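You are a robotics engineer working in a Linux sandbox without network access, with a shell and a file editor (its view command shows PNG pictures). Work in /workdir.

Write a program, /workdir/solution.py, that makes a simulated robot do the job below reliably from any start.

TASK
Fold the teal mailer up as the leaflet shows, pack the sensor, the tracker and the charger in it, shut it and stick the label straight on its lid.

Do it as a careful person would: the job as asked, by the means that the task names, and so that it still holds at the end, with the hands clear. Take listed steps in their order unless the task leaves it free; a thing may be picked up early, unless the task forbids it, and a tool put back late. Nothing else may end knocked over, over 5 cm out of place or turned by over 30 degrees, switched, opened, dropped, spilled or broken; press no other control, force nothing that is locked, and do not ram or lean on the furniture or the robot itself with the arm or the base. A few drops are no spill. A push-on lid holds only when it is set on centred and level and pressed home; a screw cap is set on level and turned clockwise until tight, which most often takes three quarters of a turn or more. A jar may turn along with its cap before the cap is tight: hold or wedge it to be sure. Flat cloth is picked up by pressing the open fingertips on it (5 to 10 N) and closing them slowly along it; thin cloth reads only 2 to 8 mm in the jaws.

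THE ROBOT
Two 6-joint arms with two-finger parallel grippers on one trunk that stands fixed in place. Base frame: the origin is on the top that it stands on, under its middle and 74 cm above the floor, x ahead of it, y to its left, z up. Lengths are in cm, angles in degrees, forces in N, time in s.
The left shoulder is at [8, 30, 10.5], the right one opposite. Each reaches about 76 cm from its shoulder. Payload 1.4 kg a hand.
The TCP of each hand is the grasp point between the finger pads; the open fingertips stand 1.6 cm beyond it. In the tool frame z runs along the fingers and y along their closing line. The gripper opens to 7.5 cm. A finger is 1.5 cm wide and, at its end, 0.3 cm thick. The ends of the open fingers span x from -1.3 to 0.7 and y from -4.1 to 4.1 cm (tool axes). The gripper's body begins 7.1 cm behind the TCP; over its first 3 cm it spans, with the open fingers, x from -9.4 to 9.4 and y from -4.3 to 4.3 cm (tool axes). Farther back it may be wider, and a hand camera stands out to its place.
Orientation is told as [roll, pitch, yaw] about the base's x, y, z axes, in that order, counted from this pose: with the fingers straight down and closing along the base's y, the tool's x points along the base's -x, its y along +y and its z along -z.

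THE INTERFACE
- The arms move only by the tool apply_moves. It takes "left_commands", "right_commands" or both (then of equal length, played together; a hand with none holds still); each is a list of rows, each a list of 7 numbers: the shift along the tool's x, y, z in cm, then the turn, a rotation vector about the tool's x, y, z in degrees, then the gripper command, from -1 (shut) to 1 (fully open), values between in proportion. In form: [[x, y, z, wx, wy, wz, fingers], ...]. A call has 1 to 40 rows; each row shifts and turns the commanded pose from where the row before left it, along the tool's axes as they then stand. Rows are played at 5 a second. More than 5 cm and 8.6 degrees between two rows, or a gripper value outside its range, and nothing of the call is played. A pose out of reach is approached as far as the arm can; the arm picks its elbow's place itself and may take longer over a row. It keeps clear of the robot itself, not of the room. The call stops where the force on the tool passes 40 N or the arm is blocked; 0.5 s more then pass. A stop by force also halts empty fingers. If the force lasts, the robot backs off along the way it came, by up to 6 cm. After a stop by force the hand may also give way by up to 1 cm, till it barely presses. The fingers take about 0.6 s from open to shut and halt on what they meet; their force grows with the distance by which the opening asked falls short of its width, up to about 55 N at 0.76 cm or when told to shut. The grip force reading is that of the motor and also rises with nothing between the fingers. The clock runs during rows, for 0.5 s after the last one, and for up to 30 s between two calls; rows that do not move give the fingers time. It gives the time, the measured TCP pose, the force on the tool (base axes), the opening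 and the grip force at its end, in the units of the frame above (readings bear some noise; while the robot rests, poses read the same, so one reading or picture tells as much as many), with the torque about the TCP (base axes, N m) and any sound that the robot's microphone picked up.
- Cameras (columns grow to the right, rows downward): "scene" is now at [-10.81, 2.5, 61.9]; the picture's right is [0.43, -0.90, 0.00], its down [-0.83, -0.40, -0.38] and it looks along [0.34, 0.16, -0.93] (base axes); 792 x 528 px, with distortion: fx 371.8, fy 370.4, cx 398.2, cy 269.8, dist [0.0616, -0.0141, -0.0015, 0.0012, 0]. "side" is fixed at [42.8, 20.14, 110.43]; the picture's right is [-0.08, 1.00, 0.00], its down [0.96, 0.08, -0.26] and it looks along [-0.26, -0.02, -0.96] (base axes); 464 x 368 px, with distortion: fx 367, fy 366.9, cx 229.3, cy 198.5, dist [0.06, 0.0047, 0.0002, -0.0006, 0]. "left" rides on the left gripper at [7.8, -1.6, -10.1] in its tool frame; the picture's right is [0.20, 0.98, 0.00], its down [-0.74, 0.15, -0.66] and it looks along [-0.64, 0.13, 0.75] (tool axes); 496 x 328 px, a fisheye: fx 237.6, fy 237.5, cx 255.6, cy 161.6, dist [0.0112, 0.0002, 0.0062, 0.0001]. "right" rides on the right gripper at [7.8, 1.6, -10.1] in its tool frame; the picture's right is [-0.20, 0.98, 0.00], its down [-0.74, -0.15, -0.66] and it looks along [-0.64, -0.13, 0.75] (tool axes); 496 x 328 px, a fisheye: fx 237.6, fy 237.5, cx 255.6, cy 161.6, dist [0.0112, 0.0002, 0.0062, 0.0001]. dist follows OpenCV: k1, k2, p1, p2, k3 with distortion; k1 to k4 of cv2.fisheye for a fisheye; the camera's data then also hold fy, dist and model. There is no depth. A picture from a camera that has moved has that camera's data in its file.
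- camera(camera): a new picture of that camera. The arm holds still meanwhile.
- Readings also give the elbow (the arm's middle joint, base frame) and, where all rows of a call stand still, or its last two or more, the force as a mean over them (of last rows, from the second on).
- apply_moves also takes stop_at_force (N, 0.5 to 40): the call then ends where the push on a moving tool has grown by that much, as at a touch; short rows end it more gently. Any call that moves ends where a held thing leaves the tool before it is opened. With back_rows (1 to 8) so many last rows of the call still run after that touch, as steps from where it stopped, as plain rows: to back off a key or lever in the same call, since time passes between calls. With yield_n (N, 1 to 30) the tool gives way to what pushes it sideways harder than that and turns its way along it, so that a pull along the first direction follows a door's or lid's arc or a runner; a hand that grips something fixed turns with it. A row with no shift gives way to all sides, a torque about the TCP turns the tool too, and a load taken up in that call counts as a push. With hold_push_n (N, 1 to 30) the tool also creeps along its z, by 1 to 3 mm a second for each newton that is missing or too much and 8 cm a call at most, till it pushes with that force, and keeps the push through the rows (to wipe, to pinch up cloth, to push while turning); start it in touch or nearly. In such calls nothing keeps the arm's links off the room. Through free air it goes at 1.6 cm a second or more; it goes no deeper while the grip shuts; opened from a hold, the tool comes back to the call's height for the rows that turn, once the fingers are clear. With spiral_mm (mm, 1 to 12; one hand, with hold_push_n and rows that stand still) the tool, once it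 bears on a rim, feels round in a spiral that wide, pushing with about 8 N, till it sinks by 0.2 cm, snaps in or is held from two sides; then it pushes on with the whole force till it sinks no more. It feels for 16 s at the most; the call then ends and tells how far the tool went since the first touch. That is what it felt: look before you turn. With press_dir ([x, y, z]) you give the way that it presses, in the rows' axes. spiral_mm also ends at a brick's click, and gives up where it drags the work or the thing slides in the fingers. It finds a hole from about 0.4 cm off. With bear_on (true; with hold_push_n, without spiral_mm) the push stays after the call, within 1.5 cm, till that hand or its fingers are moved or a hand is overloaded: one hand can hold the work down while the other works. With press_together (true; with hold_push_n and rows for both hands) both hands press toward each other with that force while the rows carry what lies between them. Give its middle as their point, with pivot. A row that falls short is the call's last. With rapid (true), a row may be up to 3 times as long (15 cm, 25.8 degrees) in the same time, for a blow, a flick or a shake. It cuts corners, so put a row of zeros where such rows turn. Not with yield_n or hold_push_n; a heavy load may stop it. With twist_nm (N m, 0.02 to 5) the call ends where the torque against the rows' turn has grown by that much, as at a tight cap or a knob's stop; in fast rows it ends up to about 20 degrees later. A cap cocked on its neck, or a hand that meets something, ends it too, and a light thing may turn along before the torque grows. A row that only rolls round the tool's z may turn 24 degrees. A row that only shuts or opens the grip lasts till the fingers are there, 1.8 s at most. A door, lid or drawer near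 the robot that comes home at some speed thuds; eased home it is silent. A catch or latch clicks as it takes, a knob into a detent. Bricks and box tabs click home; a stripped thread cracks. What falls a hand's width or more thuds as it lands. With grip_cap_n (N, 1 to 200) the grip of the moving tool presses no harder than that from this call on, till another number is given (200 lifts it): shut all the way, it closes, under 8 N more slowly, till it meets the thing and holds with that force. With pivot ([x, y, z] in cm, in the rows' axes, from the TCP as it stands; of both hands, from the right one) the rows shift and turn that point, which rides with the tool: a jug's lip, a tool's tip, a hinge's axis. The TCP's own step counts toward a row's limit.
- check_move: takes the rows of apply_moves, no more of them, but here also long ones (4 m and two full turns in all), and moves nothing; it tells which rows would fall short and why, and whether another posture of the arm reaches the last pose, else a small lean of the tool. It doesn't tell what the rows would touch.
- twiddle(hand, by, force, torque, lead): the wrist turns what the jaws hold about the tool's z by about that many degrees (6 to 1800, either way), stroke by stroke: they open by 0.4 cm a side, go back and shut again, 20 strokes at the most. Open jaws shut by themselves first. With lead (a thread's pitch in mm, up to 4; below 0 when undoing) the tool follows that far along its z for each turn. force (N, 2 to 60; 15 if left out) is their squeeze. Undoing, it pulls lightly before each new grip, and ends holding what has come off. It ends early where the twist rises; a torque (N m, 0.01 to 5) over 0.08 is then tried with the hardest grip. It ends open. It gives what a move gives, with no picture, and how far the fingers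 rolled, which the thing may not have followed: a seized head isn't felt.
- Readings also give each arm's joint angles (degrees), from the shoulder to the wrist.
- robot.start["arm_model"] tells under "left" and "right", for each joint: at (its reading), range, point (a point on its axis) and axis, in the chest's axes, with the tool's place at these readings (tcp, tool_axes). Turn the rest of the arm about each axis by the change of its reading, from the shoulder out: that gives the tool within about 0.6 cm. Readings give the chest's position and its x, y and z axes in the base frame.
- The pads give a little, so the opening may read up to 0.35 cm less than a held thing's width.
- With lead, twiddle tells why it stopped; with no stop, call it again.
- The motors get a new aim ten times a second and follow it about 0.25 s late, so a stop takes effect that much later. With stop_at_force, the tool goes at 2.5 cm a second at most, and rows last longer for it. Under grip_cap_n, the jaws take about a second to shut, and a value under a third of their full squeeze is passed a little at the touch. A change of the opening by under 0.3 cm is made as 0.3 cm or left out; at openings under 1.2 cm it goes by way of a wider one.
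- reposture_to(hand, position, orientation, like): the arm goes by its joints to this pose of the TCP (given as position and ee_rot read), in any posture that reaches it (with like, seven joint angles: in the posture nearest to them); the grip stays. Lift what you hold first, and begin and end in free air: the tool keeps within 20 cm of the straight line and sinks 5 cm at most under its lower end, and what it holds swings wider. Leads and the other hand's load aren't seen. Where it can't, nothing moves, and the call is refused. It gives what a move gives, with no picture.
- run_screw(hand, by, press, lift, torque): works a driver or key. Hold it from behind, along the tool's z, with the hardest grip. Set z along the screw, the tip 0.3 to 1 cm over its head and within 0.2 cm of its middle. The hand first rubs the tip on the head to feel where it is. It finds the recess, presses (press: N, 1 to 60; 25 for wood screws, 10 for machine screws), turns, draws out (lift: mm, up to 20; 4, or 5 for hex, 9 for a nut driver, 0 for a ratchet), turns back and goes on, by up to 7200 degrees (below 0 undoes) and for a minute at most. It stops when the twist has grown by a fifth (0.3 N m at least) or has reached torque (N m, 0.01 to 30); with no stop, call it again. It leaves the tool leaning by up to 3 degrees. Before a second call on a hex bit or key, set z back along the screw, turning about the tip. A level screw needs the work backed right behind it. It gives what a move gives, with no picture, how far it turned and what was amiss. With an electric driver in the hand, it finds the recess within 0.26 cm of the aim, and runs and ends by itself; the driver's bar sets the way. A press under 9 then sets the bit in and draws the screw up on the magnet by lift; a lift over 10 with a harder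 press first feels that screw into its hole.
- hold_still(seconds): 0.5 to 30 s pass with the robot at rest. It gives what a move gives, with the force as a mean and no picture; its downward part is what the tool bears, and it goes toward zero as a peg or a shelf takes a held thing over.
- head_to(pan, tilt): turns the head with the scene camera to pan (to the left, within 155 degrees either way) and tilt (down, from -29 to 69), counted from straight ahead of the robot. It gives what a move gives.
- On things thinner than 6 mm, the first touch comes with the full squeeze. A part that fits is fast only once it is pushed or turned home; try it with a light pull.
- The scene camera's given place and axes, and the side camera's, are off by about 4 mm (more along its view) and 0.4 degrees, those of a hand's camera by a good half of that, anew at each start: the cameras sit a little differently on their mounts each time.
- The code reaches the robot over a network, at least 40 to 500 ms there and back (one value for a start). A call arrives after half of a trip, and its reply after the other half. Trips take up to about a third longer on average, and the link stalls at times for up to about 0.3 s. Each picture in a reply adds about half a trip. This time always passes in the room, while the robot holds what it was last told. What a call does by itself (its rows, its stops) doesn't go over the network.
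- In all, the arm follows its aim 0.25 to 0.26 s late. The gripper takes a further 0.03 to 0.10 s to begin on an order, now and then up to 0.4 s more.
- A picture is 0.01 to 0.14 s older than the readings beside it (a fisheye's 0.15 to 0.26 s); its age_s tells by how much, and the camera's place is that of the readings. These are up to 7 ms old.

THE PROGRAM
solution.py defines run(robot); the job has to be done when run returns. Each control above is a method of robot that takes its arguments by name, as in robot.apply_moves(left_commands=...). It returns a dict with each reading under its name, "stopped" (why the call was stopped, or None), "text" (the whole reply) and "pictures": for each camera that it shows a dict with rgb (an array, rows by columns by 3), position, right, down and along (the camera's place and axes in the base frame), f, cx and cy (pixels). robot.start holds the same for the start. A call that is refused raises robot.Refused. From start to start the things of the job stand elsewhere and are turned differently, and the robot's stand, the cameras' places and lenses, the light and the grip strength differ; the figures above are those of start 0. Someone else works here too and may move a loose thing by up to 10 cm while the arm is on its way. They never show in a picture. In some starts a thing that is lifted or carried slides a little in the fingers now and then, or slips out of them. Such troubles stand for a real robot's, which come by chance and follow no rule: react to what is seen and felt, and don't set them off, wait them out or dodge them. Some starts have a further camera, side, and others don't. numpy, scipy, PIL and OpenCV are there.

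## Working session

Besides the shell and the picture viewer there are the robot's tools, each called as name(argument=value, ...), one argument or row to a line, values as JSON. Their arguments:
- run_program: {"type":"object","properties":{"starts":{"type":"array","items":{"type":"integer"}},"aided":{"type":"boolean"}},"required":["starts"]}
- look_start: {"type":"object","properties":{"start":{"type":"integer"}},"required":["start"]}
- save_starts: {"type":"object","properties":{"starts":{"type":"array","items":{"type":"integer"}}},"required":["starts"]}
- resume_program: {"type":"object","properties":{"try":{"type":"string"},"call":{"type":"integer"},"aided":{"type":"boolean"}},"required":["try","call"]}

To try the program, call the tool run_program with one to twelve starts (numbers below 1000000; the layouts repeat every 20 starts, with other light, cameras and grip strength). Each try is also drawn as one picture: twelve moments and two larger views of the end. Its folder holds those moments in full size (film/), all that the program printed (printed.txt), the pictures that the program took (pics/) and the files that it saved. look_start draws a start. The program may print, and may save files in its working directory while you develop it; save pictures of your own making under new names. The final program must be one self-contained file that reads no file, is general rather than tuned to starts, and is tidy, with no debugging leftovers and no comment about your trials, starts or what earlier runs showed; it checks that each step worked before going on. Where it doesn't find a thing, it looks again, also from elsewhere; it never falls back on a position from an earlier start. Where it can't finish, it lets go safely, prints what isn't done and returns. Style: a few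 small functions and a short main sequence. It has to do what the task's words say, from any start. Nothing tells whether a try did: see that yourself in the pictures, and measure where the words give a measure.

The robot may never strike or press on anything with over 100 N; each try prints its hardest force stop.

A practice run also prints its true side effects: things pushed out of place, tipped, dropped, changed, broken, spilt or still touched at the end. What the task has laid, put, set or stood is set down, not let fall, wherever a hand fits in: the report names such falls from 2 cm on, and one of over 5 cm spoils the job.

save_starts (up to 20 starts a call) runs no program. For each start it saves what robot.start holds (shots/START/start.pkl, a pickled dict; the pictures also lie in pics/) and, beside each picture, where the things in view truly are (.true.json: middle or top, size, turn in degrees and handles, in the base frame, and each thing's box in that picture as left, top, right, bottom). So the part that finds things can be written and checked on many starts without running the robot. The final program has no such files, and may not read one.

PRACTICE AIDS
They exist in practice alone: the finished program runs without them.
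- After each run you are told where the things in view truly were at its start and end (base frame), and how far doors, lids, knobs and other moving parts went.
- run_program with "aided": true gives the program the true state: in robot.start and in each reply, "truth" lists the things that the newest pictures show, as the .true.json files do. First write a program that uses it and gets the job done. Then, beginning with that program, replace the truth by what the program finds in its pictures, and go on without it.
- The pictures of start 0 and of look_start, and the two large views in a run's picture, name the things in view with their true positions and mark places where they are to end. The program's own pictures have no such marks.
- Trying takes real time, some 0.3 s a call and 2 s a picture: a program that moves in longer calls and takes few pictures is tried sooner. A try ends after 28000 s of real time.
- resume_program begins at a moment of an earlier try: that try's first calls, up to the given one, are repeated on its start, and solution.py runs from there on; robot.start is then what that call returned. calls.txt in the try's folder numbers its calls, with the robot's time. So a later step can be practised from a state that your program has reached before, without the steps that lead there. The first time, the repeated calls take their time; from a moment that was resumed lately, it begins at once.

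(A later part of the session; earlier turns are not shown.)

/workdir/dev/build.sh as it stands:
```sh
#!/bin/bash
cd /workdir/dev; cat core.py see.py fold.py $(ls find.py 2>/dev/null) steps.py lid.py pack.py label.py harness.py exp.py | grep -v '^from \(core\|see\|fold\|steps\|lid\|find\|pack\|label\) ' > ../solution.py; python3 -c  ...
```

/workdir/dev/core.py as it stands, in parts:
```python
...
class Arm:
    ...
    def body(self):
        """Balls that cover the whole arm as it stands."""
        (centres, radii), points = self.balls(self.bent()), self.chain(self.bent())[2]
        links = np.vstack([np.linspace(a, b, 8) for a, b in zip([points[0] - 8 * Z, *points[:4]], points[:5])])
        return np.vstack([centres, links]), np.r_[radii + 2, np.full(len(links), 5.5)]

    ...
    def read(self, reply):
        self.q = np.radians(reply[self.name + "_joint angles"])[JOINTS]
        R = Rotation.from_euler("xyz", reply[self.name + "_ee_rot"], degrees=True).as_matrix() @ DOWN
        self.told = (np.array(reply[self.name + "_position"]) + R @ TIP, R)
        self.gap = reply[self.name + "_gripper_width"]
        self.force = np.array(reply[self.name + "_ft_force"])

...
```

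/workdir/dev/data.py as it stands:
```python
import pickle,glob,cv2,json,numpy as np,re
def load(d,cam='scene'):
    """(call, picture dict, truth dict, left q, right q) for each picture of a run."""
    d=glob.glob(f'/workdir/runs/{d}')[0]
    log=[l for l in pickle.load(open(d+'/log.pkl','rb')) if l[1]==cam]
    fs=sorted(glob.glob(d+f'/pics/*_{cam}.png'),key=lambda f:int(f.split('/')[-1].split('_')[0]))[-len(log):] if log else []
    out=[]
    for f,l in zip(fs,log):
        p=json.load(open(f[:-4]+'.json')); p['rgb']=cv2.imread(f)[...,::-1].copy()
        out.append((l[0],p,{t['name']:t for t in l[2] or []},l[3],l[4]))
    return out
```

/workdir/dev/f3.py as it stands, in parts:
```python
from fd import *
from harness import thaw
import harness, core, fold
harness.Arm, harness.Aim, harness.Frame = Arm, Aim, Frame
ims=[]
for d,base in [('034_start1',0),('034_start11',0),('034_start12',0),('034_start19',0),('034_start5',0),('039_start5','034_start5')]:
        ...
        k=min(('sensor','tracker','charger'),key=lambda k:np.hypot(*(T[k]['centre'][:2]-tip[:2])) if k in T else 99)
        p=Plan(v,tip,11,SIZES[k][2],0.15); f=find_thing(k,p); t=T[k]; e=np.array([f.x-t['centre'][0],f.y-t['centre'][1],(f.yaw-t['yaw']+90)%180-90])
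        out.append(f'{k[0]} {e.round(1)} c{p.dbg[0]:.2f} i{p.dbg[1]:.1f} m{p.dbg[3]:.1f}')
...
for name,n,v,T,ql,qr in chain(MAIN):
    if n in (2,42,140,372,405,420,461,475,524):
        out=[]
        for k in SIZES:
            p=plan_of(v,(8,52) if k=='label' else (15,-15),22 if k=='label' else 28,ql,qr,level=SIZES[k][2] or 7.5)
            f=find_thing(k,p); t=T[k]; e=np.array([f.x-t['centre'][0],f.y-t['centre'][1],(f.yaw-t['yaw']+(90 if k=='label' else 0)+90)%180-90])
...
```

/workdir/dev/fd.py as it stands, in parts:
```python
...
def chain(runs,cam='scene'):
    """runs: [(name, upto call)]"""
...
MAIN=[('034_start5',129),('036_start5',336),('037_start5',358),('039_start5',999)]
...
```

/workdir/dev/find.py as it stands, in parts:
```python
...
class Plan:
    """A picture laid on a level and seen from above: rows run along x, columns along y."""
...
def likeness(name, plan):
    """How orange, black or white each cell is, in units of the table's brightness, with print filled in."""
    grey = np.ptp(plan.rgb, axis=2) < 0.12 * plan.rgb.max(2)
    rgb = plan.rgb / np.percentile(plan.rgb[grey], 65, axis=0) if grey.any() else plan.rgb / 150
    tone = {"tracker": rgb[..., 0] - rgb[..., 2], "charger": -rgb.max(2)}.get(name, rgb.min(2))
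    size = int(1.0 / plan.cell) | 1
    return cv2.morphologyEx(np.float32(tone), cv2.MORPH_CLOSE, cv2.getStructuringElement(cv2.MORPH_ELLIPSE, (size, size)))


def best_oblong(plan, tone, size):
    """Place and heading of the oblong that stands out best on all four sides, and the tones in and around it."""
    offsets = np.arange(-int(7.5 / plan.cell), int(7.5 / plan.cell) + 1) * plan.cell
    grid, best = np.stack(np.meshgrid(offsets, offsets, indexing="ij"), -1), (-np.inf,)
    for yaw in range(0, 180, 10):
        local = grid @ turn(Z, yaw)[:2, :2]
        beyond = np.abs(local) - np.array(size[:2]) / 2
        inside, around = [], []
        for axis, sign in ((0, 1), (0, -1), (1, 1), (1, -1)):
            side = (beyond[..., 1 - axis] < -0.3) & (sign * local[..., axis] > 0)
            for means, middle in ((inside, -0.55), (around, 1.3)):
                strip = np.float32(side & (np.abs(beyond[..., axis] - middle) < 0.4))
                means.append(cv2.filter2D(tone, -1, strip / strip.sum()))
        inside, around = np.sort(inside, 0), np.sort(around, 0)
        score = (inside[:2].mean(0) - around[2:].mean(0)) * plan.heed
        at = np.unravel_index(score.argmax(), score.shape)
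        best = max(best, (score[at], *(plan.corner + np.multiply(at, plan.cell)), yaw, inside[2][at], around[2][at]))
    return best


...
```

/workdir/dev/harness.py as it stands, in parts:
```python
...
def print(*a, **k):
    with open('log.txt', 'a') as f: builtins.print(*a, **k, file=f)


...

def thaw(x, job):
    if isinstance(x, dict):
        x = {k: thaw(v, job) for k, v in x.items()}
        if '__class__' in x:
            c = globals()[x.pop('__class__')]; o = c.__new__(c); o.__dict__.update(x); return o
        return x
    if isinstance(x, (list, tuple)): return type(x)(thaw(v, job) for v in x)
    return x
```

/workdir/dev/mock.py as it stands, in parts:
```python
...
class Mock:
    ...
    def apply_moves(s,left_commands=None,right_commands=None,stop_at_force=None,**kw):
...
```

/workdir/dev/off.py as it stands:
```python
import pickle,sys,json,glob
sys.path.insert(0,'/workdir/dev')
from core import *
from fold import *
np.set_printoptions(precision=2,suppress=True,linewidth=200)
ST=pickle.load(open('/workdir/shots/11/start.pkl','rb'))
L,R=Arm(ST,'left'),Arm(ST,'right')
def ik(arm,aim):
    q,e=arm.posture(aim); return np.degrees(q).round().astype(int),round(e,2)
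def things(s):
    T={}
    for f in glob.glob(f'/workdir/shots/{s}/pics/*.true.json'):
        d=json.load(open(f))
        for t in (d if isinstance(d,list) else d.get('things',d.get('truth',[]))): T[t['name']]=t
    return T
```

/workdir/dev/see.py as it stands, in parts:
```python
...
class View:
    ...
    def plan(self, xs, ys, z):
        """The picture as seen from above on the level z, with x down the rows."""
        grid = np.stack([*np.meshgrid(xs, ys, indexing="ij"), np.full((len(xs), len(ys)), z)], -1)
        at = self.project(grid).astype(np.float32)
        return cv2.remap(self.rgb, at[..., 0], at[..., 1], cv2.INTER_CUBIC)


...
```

View /workdir/view/a.png

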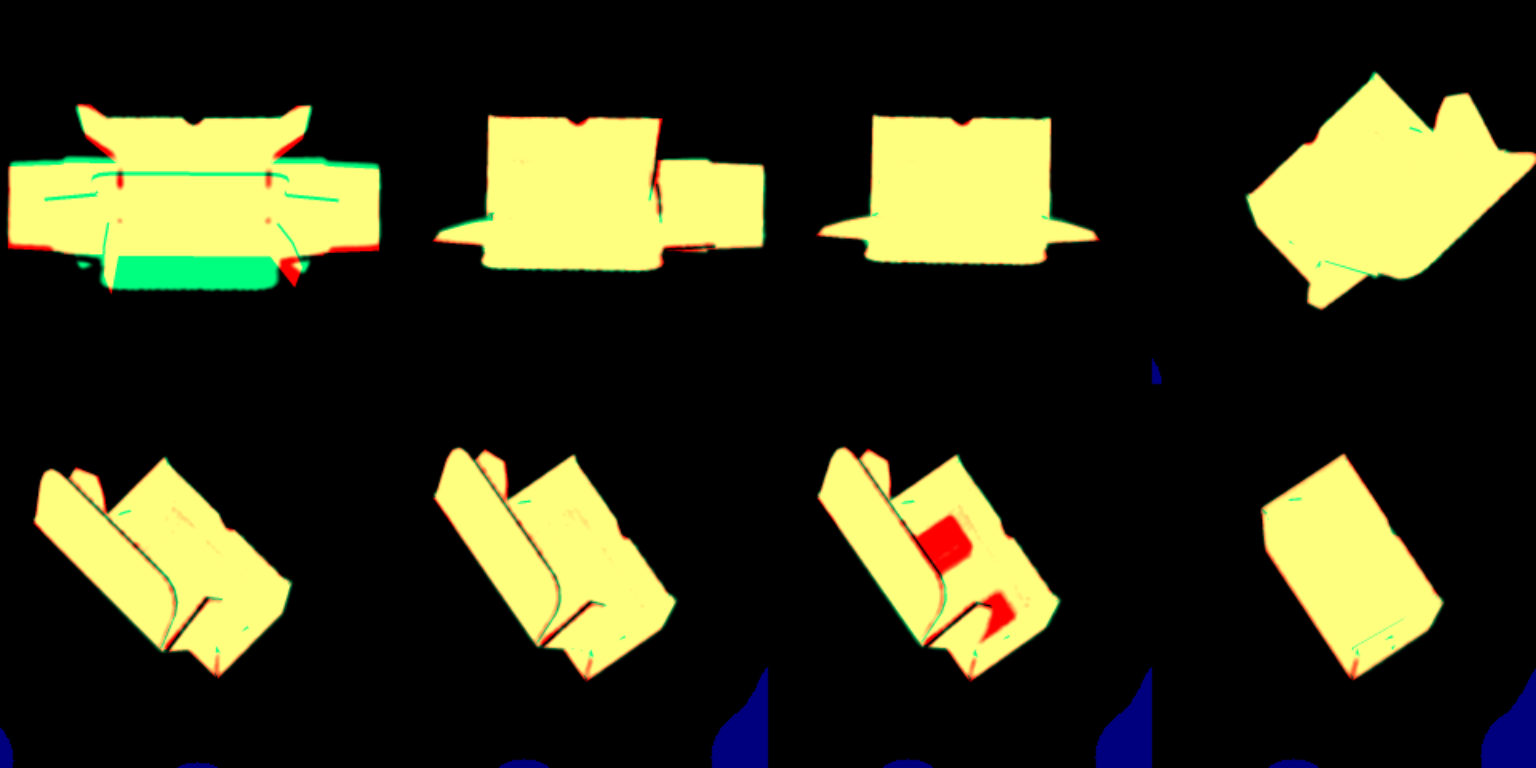

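```bash
cd /workdir/dev; python3 - <<'E'
s=open('f3.py').read()
s=s.replace("""from harness import thaw
import harness, core, fold
harness.Arm, harness.Aim, harness.Frame = Arm, Aim, Frame
""","")
open('f3.py','w').write(s)
h=open('harness.py').read()
open('fd.py','a').write(h[h.index('def thaw'):])
E
python3 f3.py
```

```text
start1 s [-0.1 -0.4  0.1] c0.39 i1.4 m1.2 t [-0.  -0.1  1. ] c0.89 i1.1 m0.1 c [-12.2 -10.9 -12.2] c0.43 i-0.4 m4.5 c [-12.4 -10.8  86.9] c0.70 i-0.3 m4.8
start11 s [-0.  -0.2  0.8] c0.37 i1.3 m0.9
start12 s [-0.2 -0.7 -0.3] c0.26 i1.0 m1.3 t [ 0.1 -0.3  0.6] c0.99 i1.3 m0.2 c [ 0.  -0.5  1.7] c0.59 i-0.4 m0.4
start19 s [-0.1 -0.3  0.4] c0.44 i1.4 m0.7 t [-0.  -0.4  0.2] c0.72 i0.8 m0.6 c [-0.1 -0.2 -0.3] c0.45 i-0.3 m0.3 c [-0.2  0.4  1. ] c0.52 i-0.3 m0.6
start5 s [ 0.1 -0.4  0.8] c0.35 i1.3 m1.0 t [ 0.2 -0.2  1.5] c0.71 i0.9 m0.9 c [-0.1 -0.6  0.5] c0.52 i-0.3 m0.3
start5 s [-0.1 -0.5  1. ] c0.32 i1.3 m1.5 c [ -1.6 -12.5 -10.5] c0.22 i-0.7 m5.8 t [-0.7 -0.2  0.7] c0.69 i1.1 m1.2
2 s [ 0.1 -0.4  0.4] c0.39 i1.4 m0.2 t [ 0.2 -0.5  0.5] c0.81 i0.9 m0.3 c [ 0.  -0.5  0.1] c0.52 i-0.3 m0.1 l [ 0.1 -0.4  0.5] c0.68 i1.5 m0.8
42 s [ 0.3 -0.6  0.5] c0.48 i1.4 m0.1 t [ 0.6 -0.8 -2.6] c0.68 i0.9 m0.5 c [ 0.  -0.5 -0.3] c0.52 i-0.3 m0.2 l [ 0.  -0.5  1. ] c0.69 i1.5 m0.1
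140 s [ 0.2 -0.6  0.1] c0.49 i1.4 m0.0 t [ 0.6 -0.8 -0.2] c0.70 i1.0 m1.0 c [ 0.6 -0.5 -0.5] c0.32 i-0.3 m1.4 l [ 0.  -0.5  1.1] c0.69 i1.5 m0.1
372 s [ 0.2 -0.6  0.4] c0.49 i1.4 m0.0 t [ 0.6 -0.9 -2.9] c0.69 i1.0 m1.0 c [ 0.6 -0.5 -0.5] c0.32 i-0.3 m1.2 l [ 0.  -0.5  1. ] c0.70 i1.5 m0.1
405 s [ 0.6 -1.1  9.9] c0.33 i0.9 m4.9 t [ 0.5 -0.8 -1.2] c0.71 i1.0 m0.6 c [-15.8 -13.7  58.2] c0.23 i-0.4 m0.1 l [ 0.  -0.5  0.9] c0.70 i1.5 m0.1
420 s [-0.7 -1.7 80.4] c0.37 i0.8 m13.7 t [ 0.6 -0.6  4.9] c0.65 i0.8 m1.5 c [-15.6 -13.6  59.5] c0.23 i-0.4 m0.1 l [ 0.  -0.5  1. ] c0.70 i1.5 m0.1
461 s [ -1.  -32.6 -66. ] c0.13 i1.0 m18.2 t [16.7  5.4 -4.3] c0.14 i0.4 m2.5 c [-15.3 -14.   60.7] c0.23 i-0.4 m0.1 l [ 0.  -0.4  1.1] c0.70 i1.5 m0.1
475 s [ -0.8 -32.5 -67. ] c0.13 i1.0 m18.3 t [16.7  5.4 -5.1] c0.15 i0.4 m2.5 c [-15.3 -14.   60.7] c0.23 i-0.4 m0.1 l [ -9.8   5.5 -10.5] c0.16 i0.9 m8.5
524 s [ -0.9   0.3 -76.5] c0.66 i1.6 m9.8 t [  2.    6.3 -82.9] c0.20 i0.0 m5.6 c [-15.3 -14.   60.7] c0.23 i-0.4 m0.1 l [-28.1  56.9  72.7] c0.16 i0.9 m11.4
```

View /workdir/view/a.png

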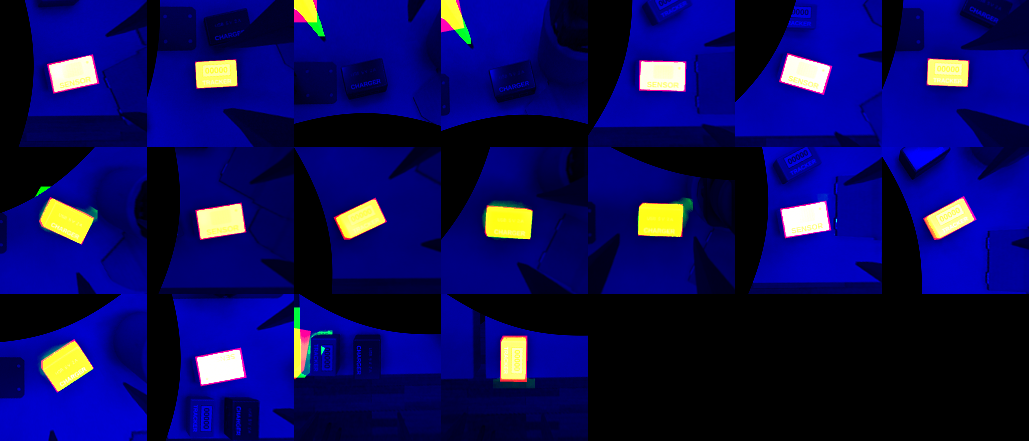

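```bash
cd /workdir/dev; cat > v3.py <<'E'
from fd import *
a=load('034_start1','right')[6][1]['rgb']; b=load('039_start5','right')[1][1]['rgb']
c=[d for d in chain(MAIN) if d[1]==372][0][2].rgb[150:478,330:792]
cv2.imwrite('/workdir/view/b.png',np.hstack([a,b,c])[...,::-1])
E
python3 v3.py
```

```text
(no output)
```

View /workdir/view/b.png

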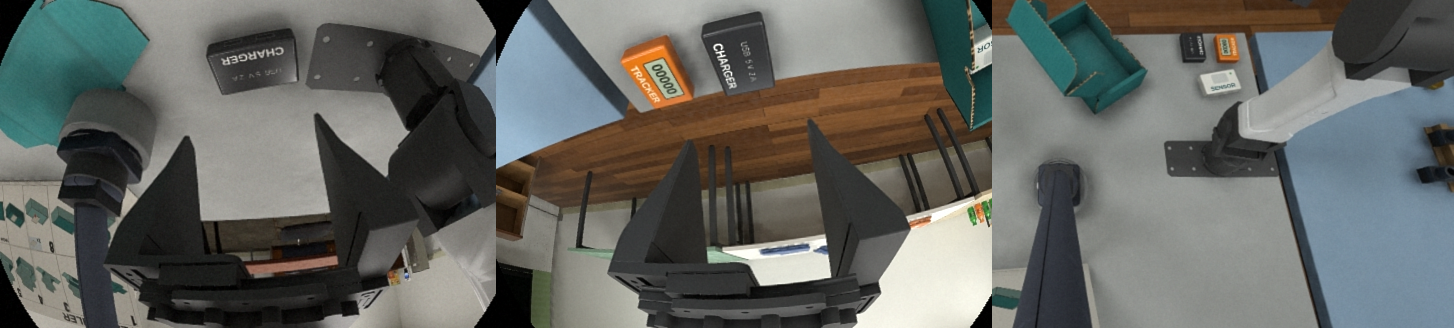

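```bash
cd /workdir/dev; python3 - <<'E'
s=open('find.py').read()
s=s.replace('''"charger": -rgb.max(2)}''','''"charger": -rgb.max(2) - np.ptp(rgb, axis=2)}''')
s=s.replace('''    for yaw in range(0, 180, 10):''','''    inland = cv2.erode(np.ones_like(tone), np.ones((int(11 / plan.cell),) * 2), borderValue=0) * plan.heed
    for yaw in range(0, 180, 10):''').replace("around[2:].mean(0)) * plan.heed","around[2:].mean(0)) * inland")
open('find.py','w').write(s)
s=open('core.py').read()
s=s.replace('''        return np.vstack([centres, links]), np.r_[radii + 2, np.full(len(links), 5.5)]''','''        plate = points[0] * (1, 1, 0) + np.outer((-7, 7), Y)
        return np.vstack([centres, links, plate]), np.r_[radii + 2, np.full(len(links), 5.0), 3, 3]''')
open('core.py','w').write(s)
s=open('f3.py').read()
s=s.replace("Plan(v,tip,11,","Plan(v,tip,8,").replace("22 if k=='label' else 28","24 if k=='label' else 32").replace("(2,42,140,372,405,420,461,475,524)","(2,372,420,475,524)")
open('f3.py','w').write(s)
E
python3 f3.py
```

```text
start1 s [-0.1 -0.4  0.8] c0.39 i1.4 m1.1 t [-0.  -0.1  0.9] c0.93 i1.2 m0.1 c [ 0.7  0.  13.7] c0.31 i-0.4 m4.9 c [ 0.4  1.4 37.8] c0.26 i-0.5 m8.8
start11 s [-0.  -0.2  0.6] c0.37 i1.3 m1.0
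start12 s [-0.3 -0.7  0.5] c0.25 i1.0 m1.2 t [ 0.1 -0.3  0.3] c0.99 i1.3 m0.3 c [ 0.  -0.5  1.7] c0.58 i-0.4 m0.5
start19 s [-0.1 -0.3 -1.1] c0.44 i1.4 m0.7 t [-0.  -0.3  0.8] c0.73 i0.9 m0.6 c [-0.1 -0.2 -0.1] c0.49 i-0.3 m0.4 c [-0.2  0.5  1.1] c0.53 i-0.3 m0.6
start5 s [ 0.1 -0.4  1. ] c0.35 i1.3 m1.0 t [ 0.2 -0.3  1.8] c0.71 i0.9 m0.9 c [-0.1 -0.5  0.3] c0.53 i-0.3 m0.3
start5 s [-0.1 -0.5  0. ] c0.32 i1.3 m1.4 c [-1.  -0.2  1.5] c0.30 i-0.5 m3.2 t [-0.7 -0.2  0. ] c0.68 i1.1 m1.2
2 s [ 0.1 -0.4  0.3] c0.39 i1.4 m0.1 t [ 0.2 -0.5  0.5] c0.81 i0.9 m0.3 c [ 0.  -0.5  0.3] c0.51 i-0.4 m0.1 l [ 0.1 -0.4  0.6] c0.68 i1.5 m0.8
372 s [ 0.2 -0.6  0.4] c0.49 i1.4 m0.0 t [ 0.6 -0.9 -2.8] c0.69 i0.9 m1.0 c [ 0.3 -0.5 -1.7] c0.44 i-0.3 m0.2 l [ 0.  -0.5  1.2] c0.70 i1.5 m0.2
420 s [-0.9 -1.9 81.9] c0.37 i0.8 m14.3 t [ 0.6 -0.5  3.7] c0.65 i0.8 m1.5 c [ 3.2 -3.2  2.4] c0.26 i-0.4 m4.6 l [ 0.  -0.4  1.2] c0.70 i1.5 m0.2
475 s [ -1.  -32.7 -71.2] c0.13 i1.0 m18.5 t [ 12.  -33.8 -50.3] c0.04 i0.4 m14.8 c [-3.8 -3.2 13.6] c0.12 i-0.8 m9.6 l [-9.3  5.5 -6.3] c0.16 i0.9 m12.1
524 s [ -0.9   0.2 -82.6] c0.66 i1.6 m9.6 t [  2.    6.2 -84.1] c0.20 i0.0 m5.7 c [-6.1  0.9 12.1] c0.12 i-0.8 m10.3 l [-28.4  57.   73.3] c0.16 i0.9 m11.6
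```

```bash
cd /workdir/dev; grep -h '!' ../runs/03[3-9]*/log.txt ../runs/040*/log.txt | cut -c6-170 | sed 's/[0-9.]\+/N/g' | sort | uniq -c | sort -rn | head -12
cat > ../solution.py <<'E'
def run(robot):
    out = open('log.txt', 'w')
    def go(tag, **k):
        r = robot.apply_moves(**k)
        odd = {a: b for a, b in r.items() if not a.startswith(('left_', 'right_', 'chest', 'head', 'text', 'pictures', 'truth', 'clock')) and 'allow' not in a and b}
        print(tag, r['clock'], 'L', r['left_position'], r['left_ft_force'][2], 'R', r['right_position'], odd, file=out, flush=True)
        return r
    z = [0, 0, 0, 0, 0, 0, 1]
    row = lambda x=0, y=0, d=0: [-x, y, d, 0, 0, 0, 1]
    go('back', left_commands=[row(-2, 2)] * 5)
    go('press', left_commands=[row(d=1)] * 13 + [z] * 2)
    go('far', left_commands=[z] * 14, right_commands=[row(4)] * 14)
    go('zero', left_commands=[z] * 3, right_commands=[z] * 3)
    go('back10', right_commands=[row(-2)] * 5 + [z] * 2)
    go('up1', left_commands=[row(d=-1)] + [z] * 2)
    go('back10', right_commands=[row(-2)] * 5 + [z] * 2)
    go('base', left_commands=[row(y=0.2)] * 14, right_commands=[row(-3)] * 14)
    go('zero', left_commands=[z] * 3, right_commands=[z] * 3)
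    go('out10', right_commands=[row(2)] * 5 + [z] * 2)
    go('base only', right_commands=[row(-3)] * 10)
    go('zero', left_commands=[z] * 3, right_commands=[z] * 3)
    go('out10', right_commands=[row(2)] * 5 + [z] * 2)
    go('up1', left_commands=[row(d=-1)] + [z] * 2)
    go('up', left_commands=[row(d=-2)] * 4 + [z] * 2)
E
```

```text
     36 ! N N right hand out of reach, a: row N (row N: the arm would meet the robot's body; short by N cm and
     30 ! N N left hand out of reach, ap: row N (row N: the arm would meet the robot's body; short by N cm and
     21 ! N N left hand out of reach, ap: row N (row N: the arm would meet the other arm; short by N cm and N
      3 ! N N stopped: stopped in row N (left hand): the held thing left the tool; the comman
      2 ! N N right hand out of reach, a: row N (row N: the arm would meet the robot's body; short by N cm a
      2 ! N N heard: click, click
      1 ! N N stopped: stopped in row N (right hand): the held thing left the tool; the comma
      1 ! N N stopped: stopped in row N (right hand): the force on the tool passed its limit  stops so far: N, the hardest at N N
      1 ! N N stopped: stopped in row N (left hand): the held thing left the tool; the comman heard: click, click
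      1 ! N N stopped: stopped in row N (left hand): the force on the tool passed its limit a right hand out of reach, a: row N (row N: the arm would meet the robot's 
      1 ! N N right hand out of reach, a: row N (row N: the arm can't take that pose from this posture; short 
      1 ! N N left hand out of reach, ap: row N (row N: the arm would meet the robot's body; short by N cm a
```

run_program(
  starts=[4],
  aided=true,
)

```text
start 4: the program ran to its end; ended at 28 s after 15 calls; force stops 0; side effects: none; picture: runs/041_start4/film.png
truly, at the start (base frame, cm): teal mailer middle [22.8, 17.2, 0.2], turned 83.0 degrees; sensor middle [26.7, -13.6, 0.9], turned 115.0 degrees; teal mailer inside top [22.4, 17.3, 0.3], turned 83.0 degrees; tracker middle [13.5, -13.5, 0.9], turned 80.0 degrees; charger middle [4.4, -9.0, 0.9], turned 90.0 degrees; label middle [-1.4, 56.8, 7.5], turned 100.0 degrees; teal mailer right front ear middle [32.9, 28.0, 0.2], turned to -0.0 degrees (shut 90.0, open 0.0); teal mailer right outer wall middle [24.4, 30.1, 0.2], turned to -0.0 degrees (shut 90.0, open 0.0); teal mailer front wall middle [31.5, 16.1, 0.2], turned to 0.0 degrees (shut 90.0, open 0.0); teal mailer right wall top middle [24.8, 33.6, 0.2], turned to 0.0 degrees (shut 90.0, open 0.0); teal mailer right inner wall middle [25.3, 37.0, 0.2], turned to 0.0 degrees (shut 90.0, open 0.0); teal mailer right back ear middle [15.7, 30.2, 0.2], turned to 0.0 degrees (shut 90.0, open 0.0); teal mailer left front ear middle [29.9, 4.2, 0.2], turned to -0.0 degrees (shut 90.0, open 0.0); teal mailer back wall middle [14.0, 18.3, 0.2], turned to -0.0 degrees (shut 90.0, open 0.0); teal mailer left outer wall middle [21.1, 4.3, 0.2], turned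 to -0.0 degrees (shut 90.0, open 0.0); teal mailer right lid wing middle [6.8, 30.4, 0.2], turned to 0.0 degrees (shut 90.0, open 0.0)
truly, at the end (base frame, cm): teal mailer middle [22.8, 17.2, 0.2], turned 83.0 degrees; sensor middle [26.7, -13.6, 0.9], turned 115.0 degrees; teal mailer inside top [22.4, 17.3, 0.3], turned 83.0 degrees; tracker middle [13.5, -13.5, 0.9], turned 80.0 degrees; charger middle [4.4, -9.0, 0.9], turned 90.0 degrees; label middle [-1.4, 56.8, 7.5], turned 100.0 degrees; teal mailer right inner wall middle [25.3, 37.0, 0.2], turned to 0.6 degrees (shut 90.0, open 0.0); teal mailer right wall top middle [24.8, 33.6, 0.2], turned to -0.6 degrees (shut 90.0, open 0.0); teal mailer right outer wall middle [24.4, 30.1, 0.2], turned to 0.0 degrees (shut 90.0, open 0.0); teal mailer right front ear middle [32.9, 28.0, 0.2], turned to -0.0 degrees (shut 90.0, open 0.0); teal mailer right back ear middle [15.7, 30.2, 0.2], turned to -0.0 degrees (shut 90.0, open 0.0); teal mailer front wall middle [31.5, 16.1, 0.2], turned to 0.0 degrees (shut 90.0, open 0.0); teal mailer right lid wing middle [6.8, 30.4, 0.2], turned to -0.0 degrees (shut 90.0, open 0.0); teal mailer back wall middle [14.0, 18.3, 0.2], turned to -0.0 degrees (shut 90.0, open 0.0); teal mailer left inner wall middle [20.3, -2.5, 0.2], turned to 0.0 degrees (shut 90.0, open 0.0); teal mailer lid middle [5.5, 19.4, 0.2], turned to 0.0 degrees (shut 90.0, open 0.0)
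truly, parts that move: teal mailer right front ear turns from 90 (shut) to 0 (open) degrees: -0 at the start, -0 to -0 on the way, -0 at the end; teal mailer right outer wall turns from 90 (shut) to 0 (open) degrees: -0 at the start, -0.1 to -0 on the way, 0 at the end; teal mailer front wall turns from 90 (shut) to 0 (open) degrees: 0 at the start, 0 to 0 on the way, 0 at the end; teal mailer right wall top turns from 90 (shut) to 0 (open) degrees: 0 at the start, -0.6 to 0 on the way, -0.6 at the end; teal mailer right inner wall turns from 90 (shut) to 0 (open) degrees: 0 at the start, 0 to 0.7 on the way, 0.6 at the end; teal mailer right back ear turns from 90 (shut) to 0 (open) degrees: 0 at the start, 0 to 0 on the way, -0 at the end; teal mailer left front ear turns from 90 (shut) to 0 (open) degrees: -0 at the start, -0 to -0 on the way, 0 at the end; teal mailer back wall turns from 90 (shut) to 0 (open) degrees: -0 at the start, -0.1 to -0 on the way, -0 at the end
```

```bash
cd /workdir; cat runs/041_start4/log.txt | cut -c1-420
```

```text
back 1.7 L [29.79, 39.0, 11.48] 1.0 R [39.86, -29.28, 12.25] {}
press 5.5 L [29.42, 38.99, 1.73] 25.9 R [39.86, -29.28, 12.25] {}
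far 6.8 L [29.43, 38.99, 1.73] 25.6 R [45.0, -29.24, 11.89] {'right hand out of reach, approached as far as the arm can': 'row 2 (row 2: joint 4 at its end (1 is at the shoulder); short by 3.1 cm and 0.0 degrees)'}
zero 8.2 L [29.44, 38.99, 1.73] 26.0 R [45.03, -29.24, 11.91] {}
back10 10.5 L [29.45, 38.98, 1.73] 26.3 R [34.72, -29.35, 11.96] {}
up1 11.9 L [29.54, 39.04, 1.83] 19.9 R [34.72, -29.35, 11.95] {}
back10 14.2 L [29.54, 39.04, 1.83] 18.9 R [24.78, -29.4, 12.29] {}
base 15.8 L [29.52, 39.2, 1.76] 17.2 R [13.86, -29.47, 12.24] {'right hand out of reach, approached as far as the arm can': "row 4 (row 4: the arm would meet the robot's body; short by 0.4 cm and 0.0 degrees)"}
zero 17.2 L [29.52, 39.21, 1.76] 17.7 R [13.64, -29.46, 12.21] {}
out10 19.4 L [29.52, 39.21, 1.75] 18.1 R [22.26, -29.33, 11.87] {}
base only 21.2 L [29.52, 39.21, 1.75] 17.5 R [13.4, -29.38, 12.25] {'right hand out of reach, approached as far as the arm can': "row 4 (row 4: the arm would meet the robot's body; short by 1.4 cm and 0.0 degrees)"}
zero 22.6 L [29.52, 39.21, 1.75] 18.0 R [13.34, -29.37, 12.25] {}
out10 24.8 L [29.52, 39.21, 1.75] 17.5 R [21.79, -29.28, 11.98] {}
up1 26.2 L [29.51, 39.2, 1.78] 11.7 R [21.81, -29.29, 11.99] {}
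up 28.3 L [29.71, 39.55, 7.6] -2.8 R [21.83, -29.29, 12.01] {}
```

```bash
cd /workdir/dev; cat > v4.py <<'E'
from fd import *
D={d[1]:d for d in chain(MAIN)}; ims=[]
for n in (486,490,493,524):
    name,n,v,T,ql,qr=D[n]; p=Plan(v,(28,-2),14,9,0.08); ims.append(p.rgb[::-1,::-1].astype(np.uint8))
H={d[0]:d[1]['rgb'] for d in load('039_start5','left')}; G={d[0]:d[1]['rgb'] for d in load('039_start5','right')}
bot=np.hstack([H[487],H[491],G[504]]); top=np.hstack(ims); bot=cv2.resize(bot,(top.shape[1],int(bot.shape[0]*top.shape[1]/bot.shape[1])))
cv2.imwrite('/workdir/view/a.png',np.vstack([top,bot])[...,::-1]); print('ok')
E
python3 v4.py 2>&1 | tail -1; python3 -c "
from data import *
print([d[0] for d in load('039_start5','left')],[d[0] for d in load('039_start5','right')])"
```

```text
KeyError: 504
[466, 468, 470, 473, 476, 480, 487, 491, 494, 497, 500, 504, 508, 512, 517] [375, 392, 408, 488, 505, 509, 513, 518, 522]
```

```bash
cd /workdir/dev; sed -i 's/G\[504\]/G[505]/' v4.py; python3 v4.py 2>&1 | tail -1
```

```text
ok
```

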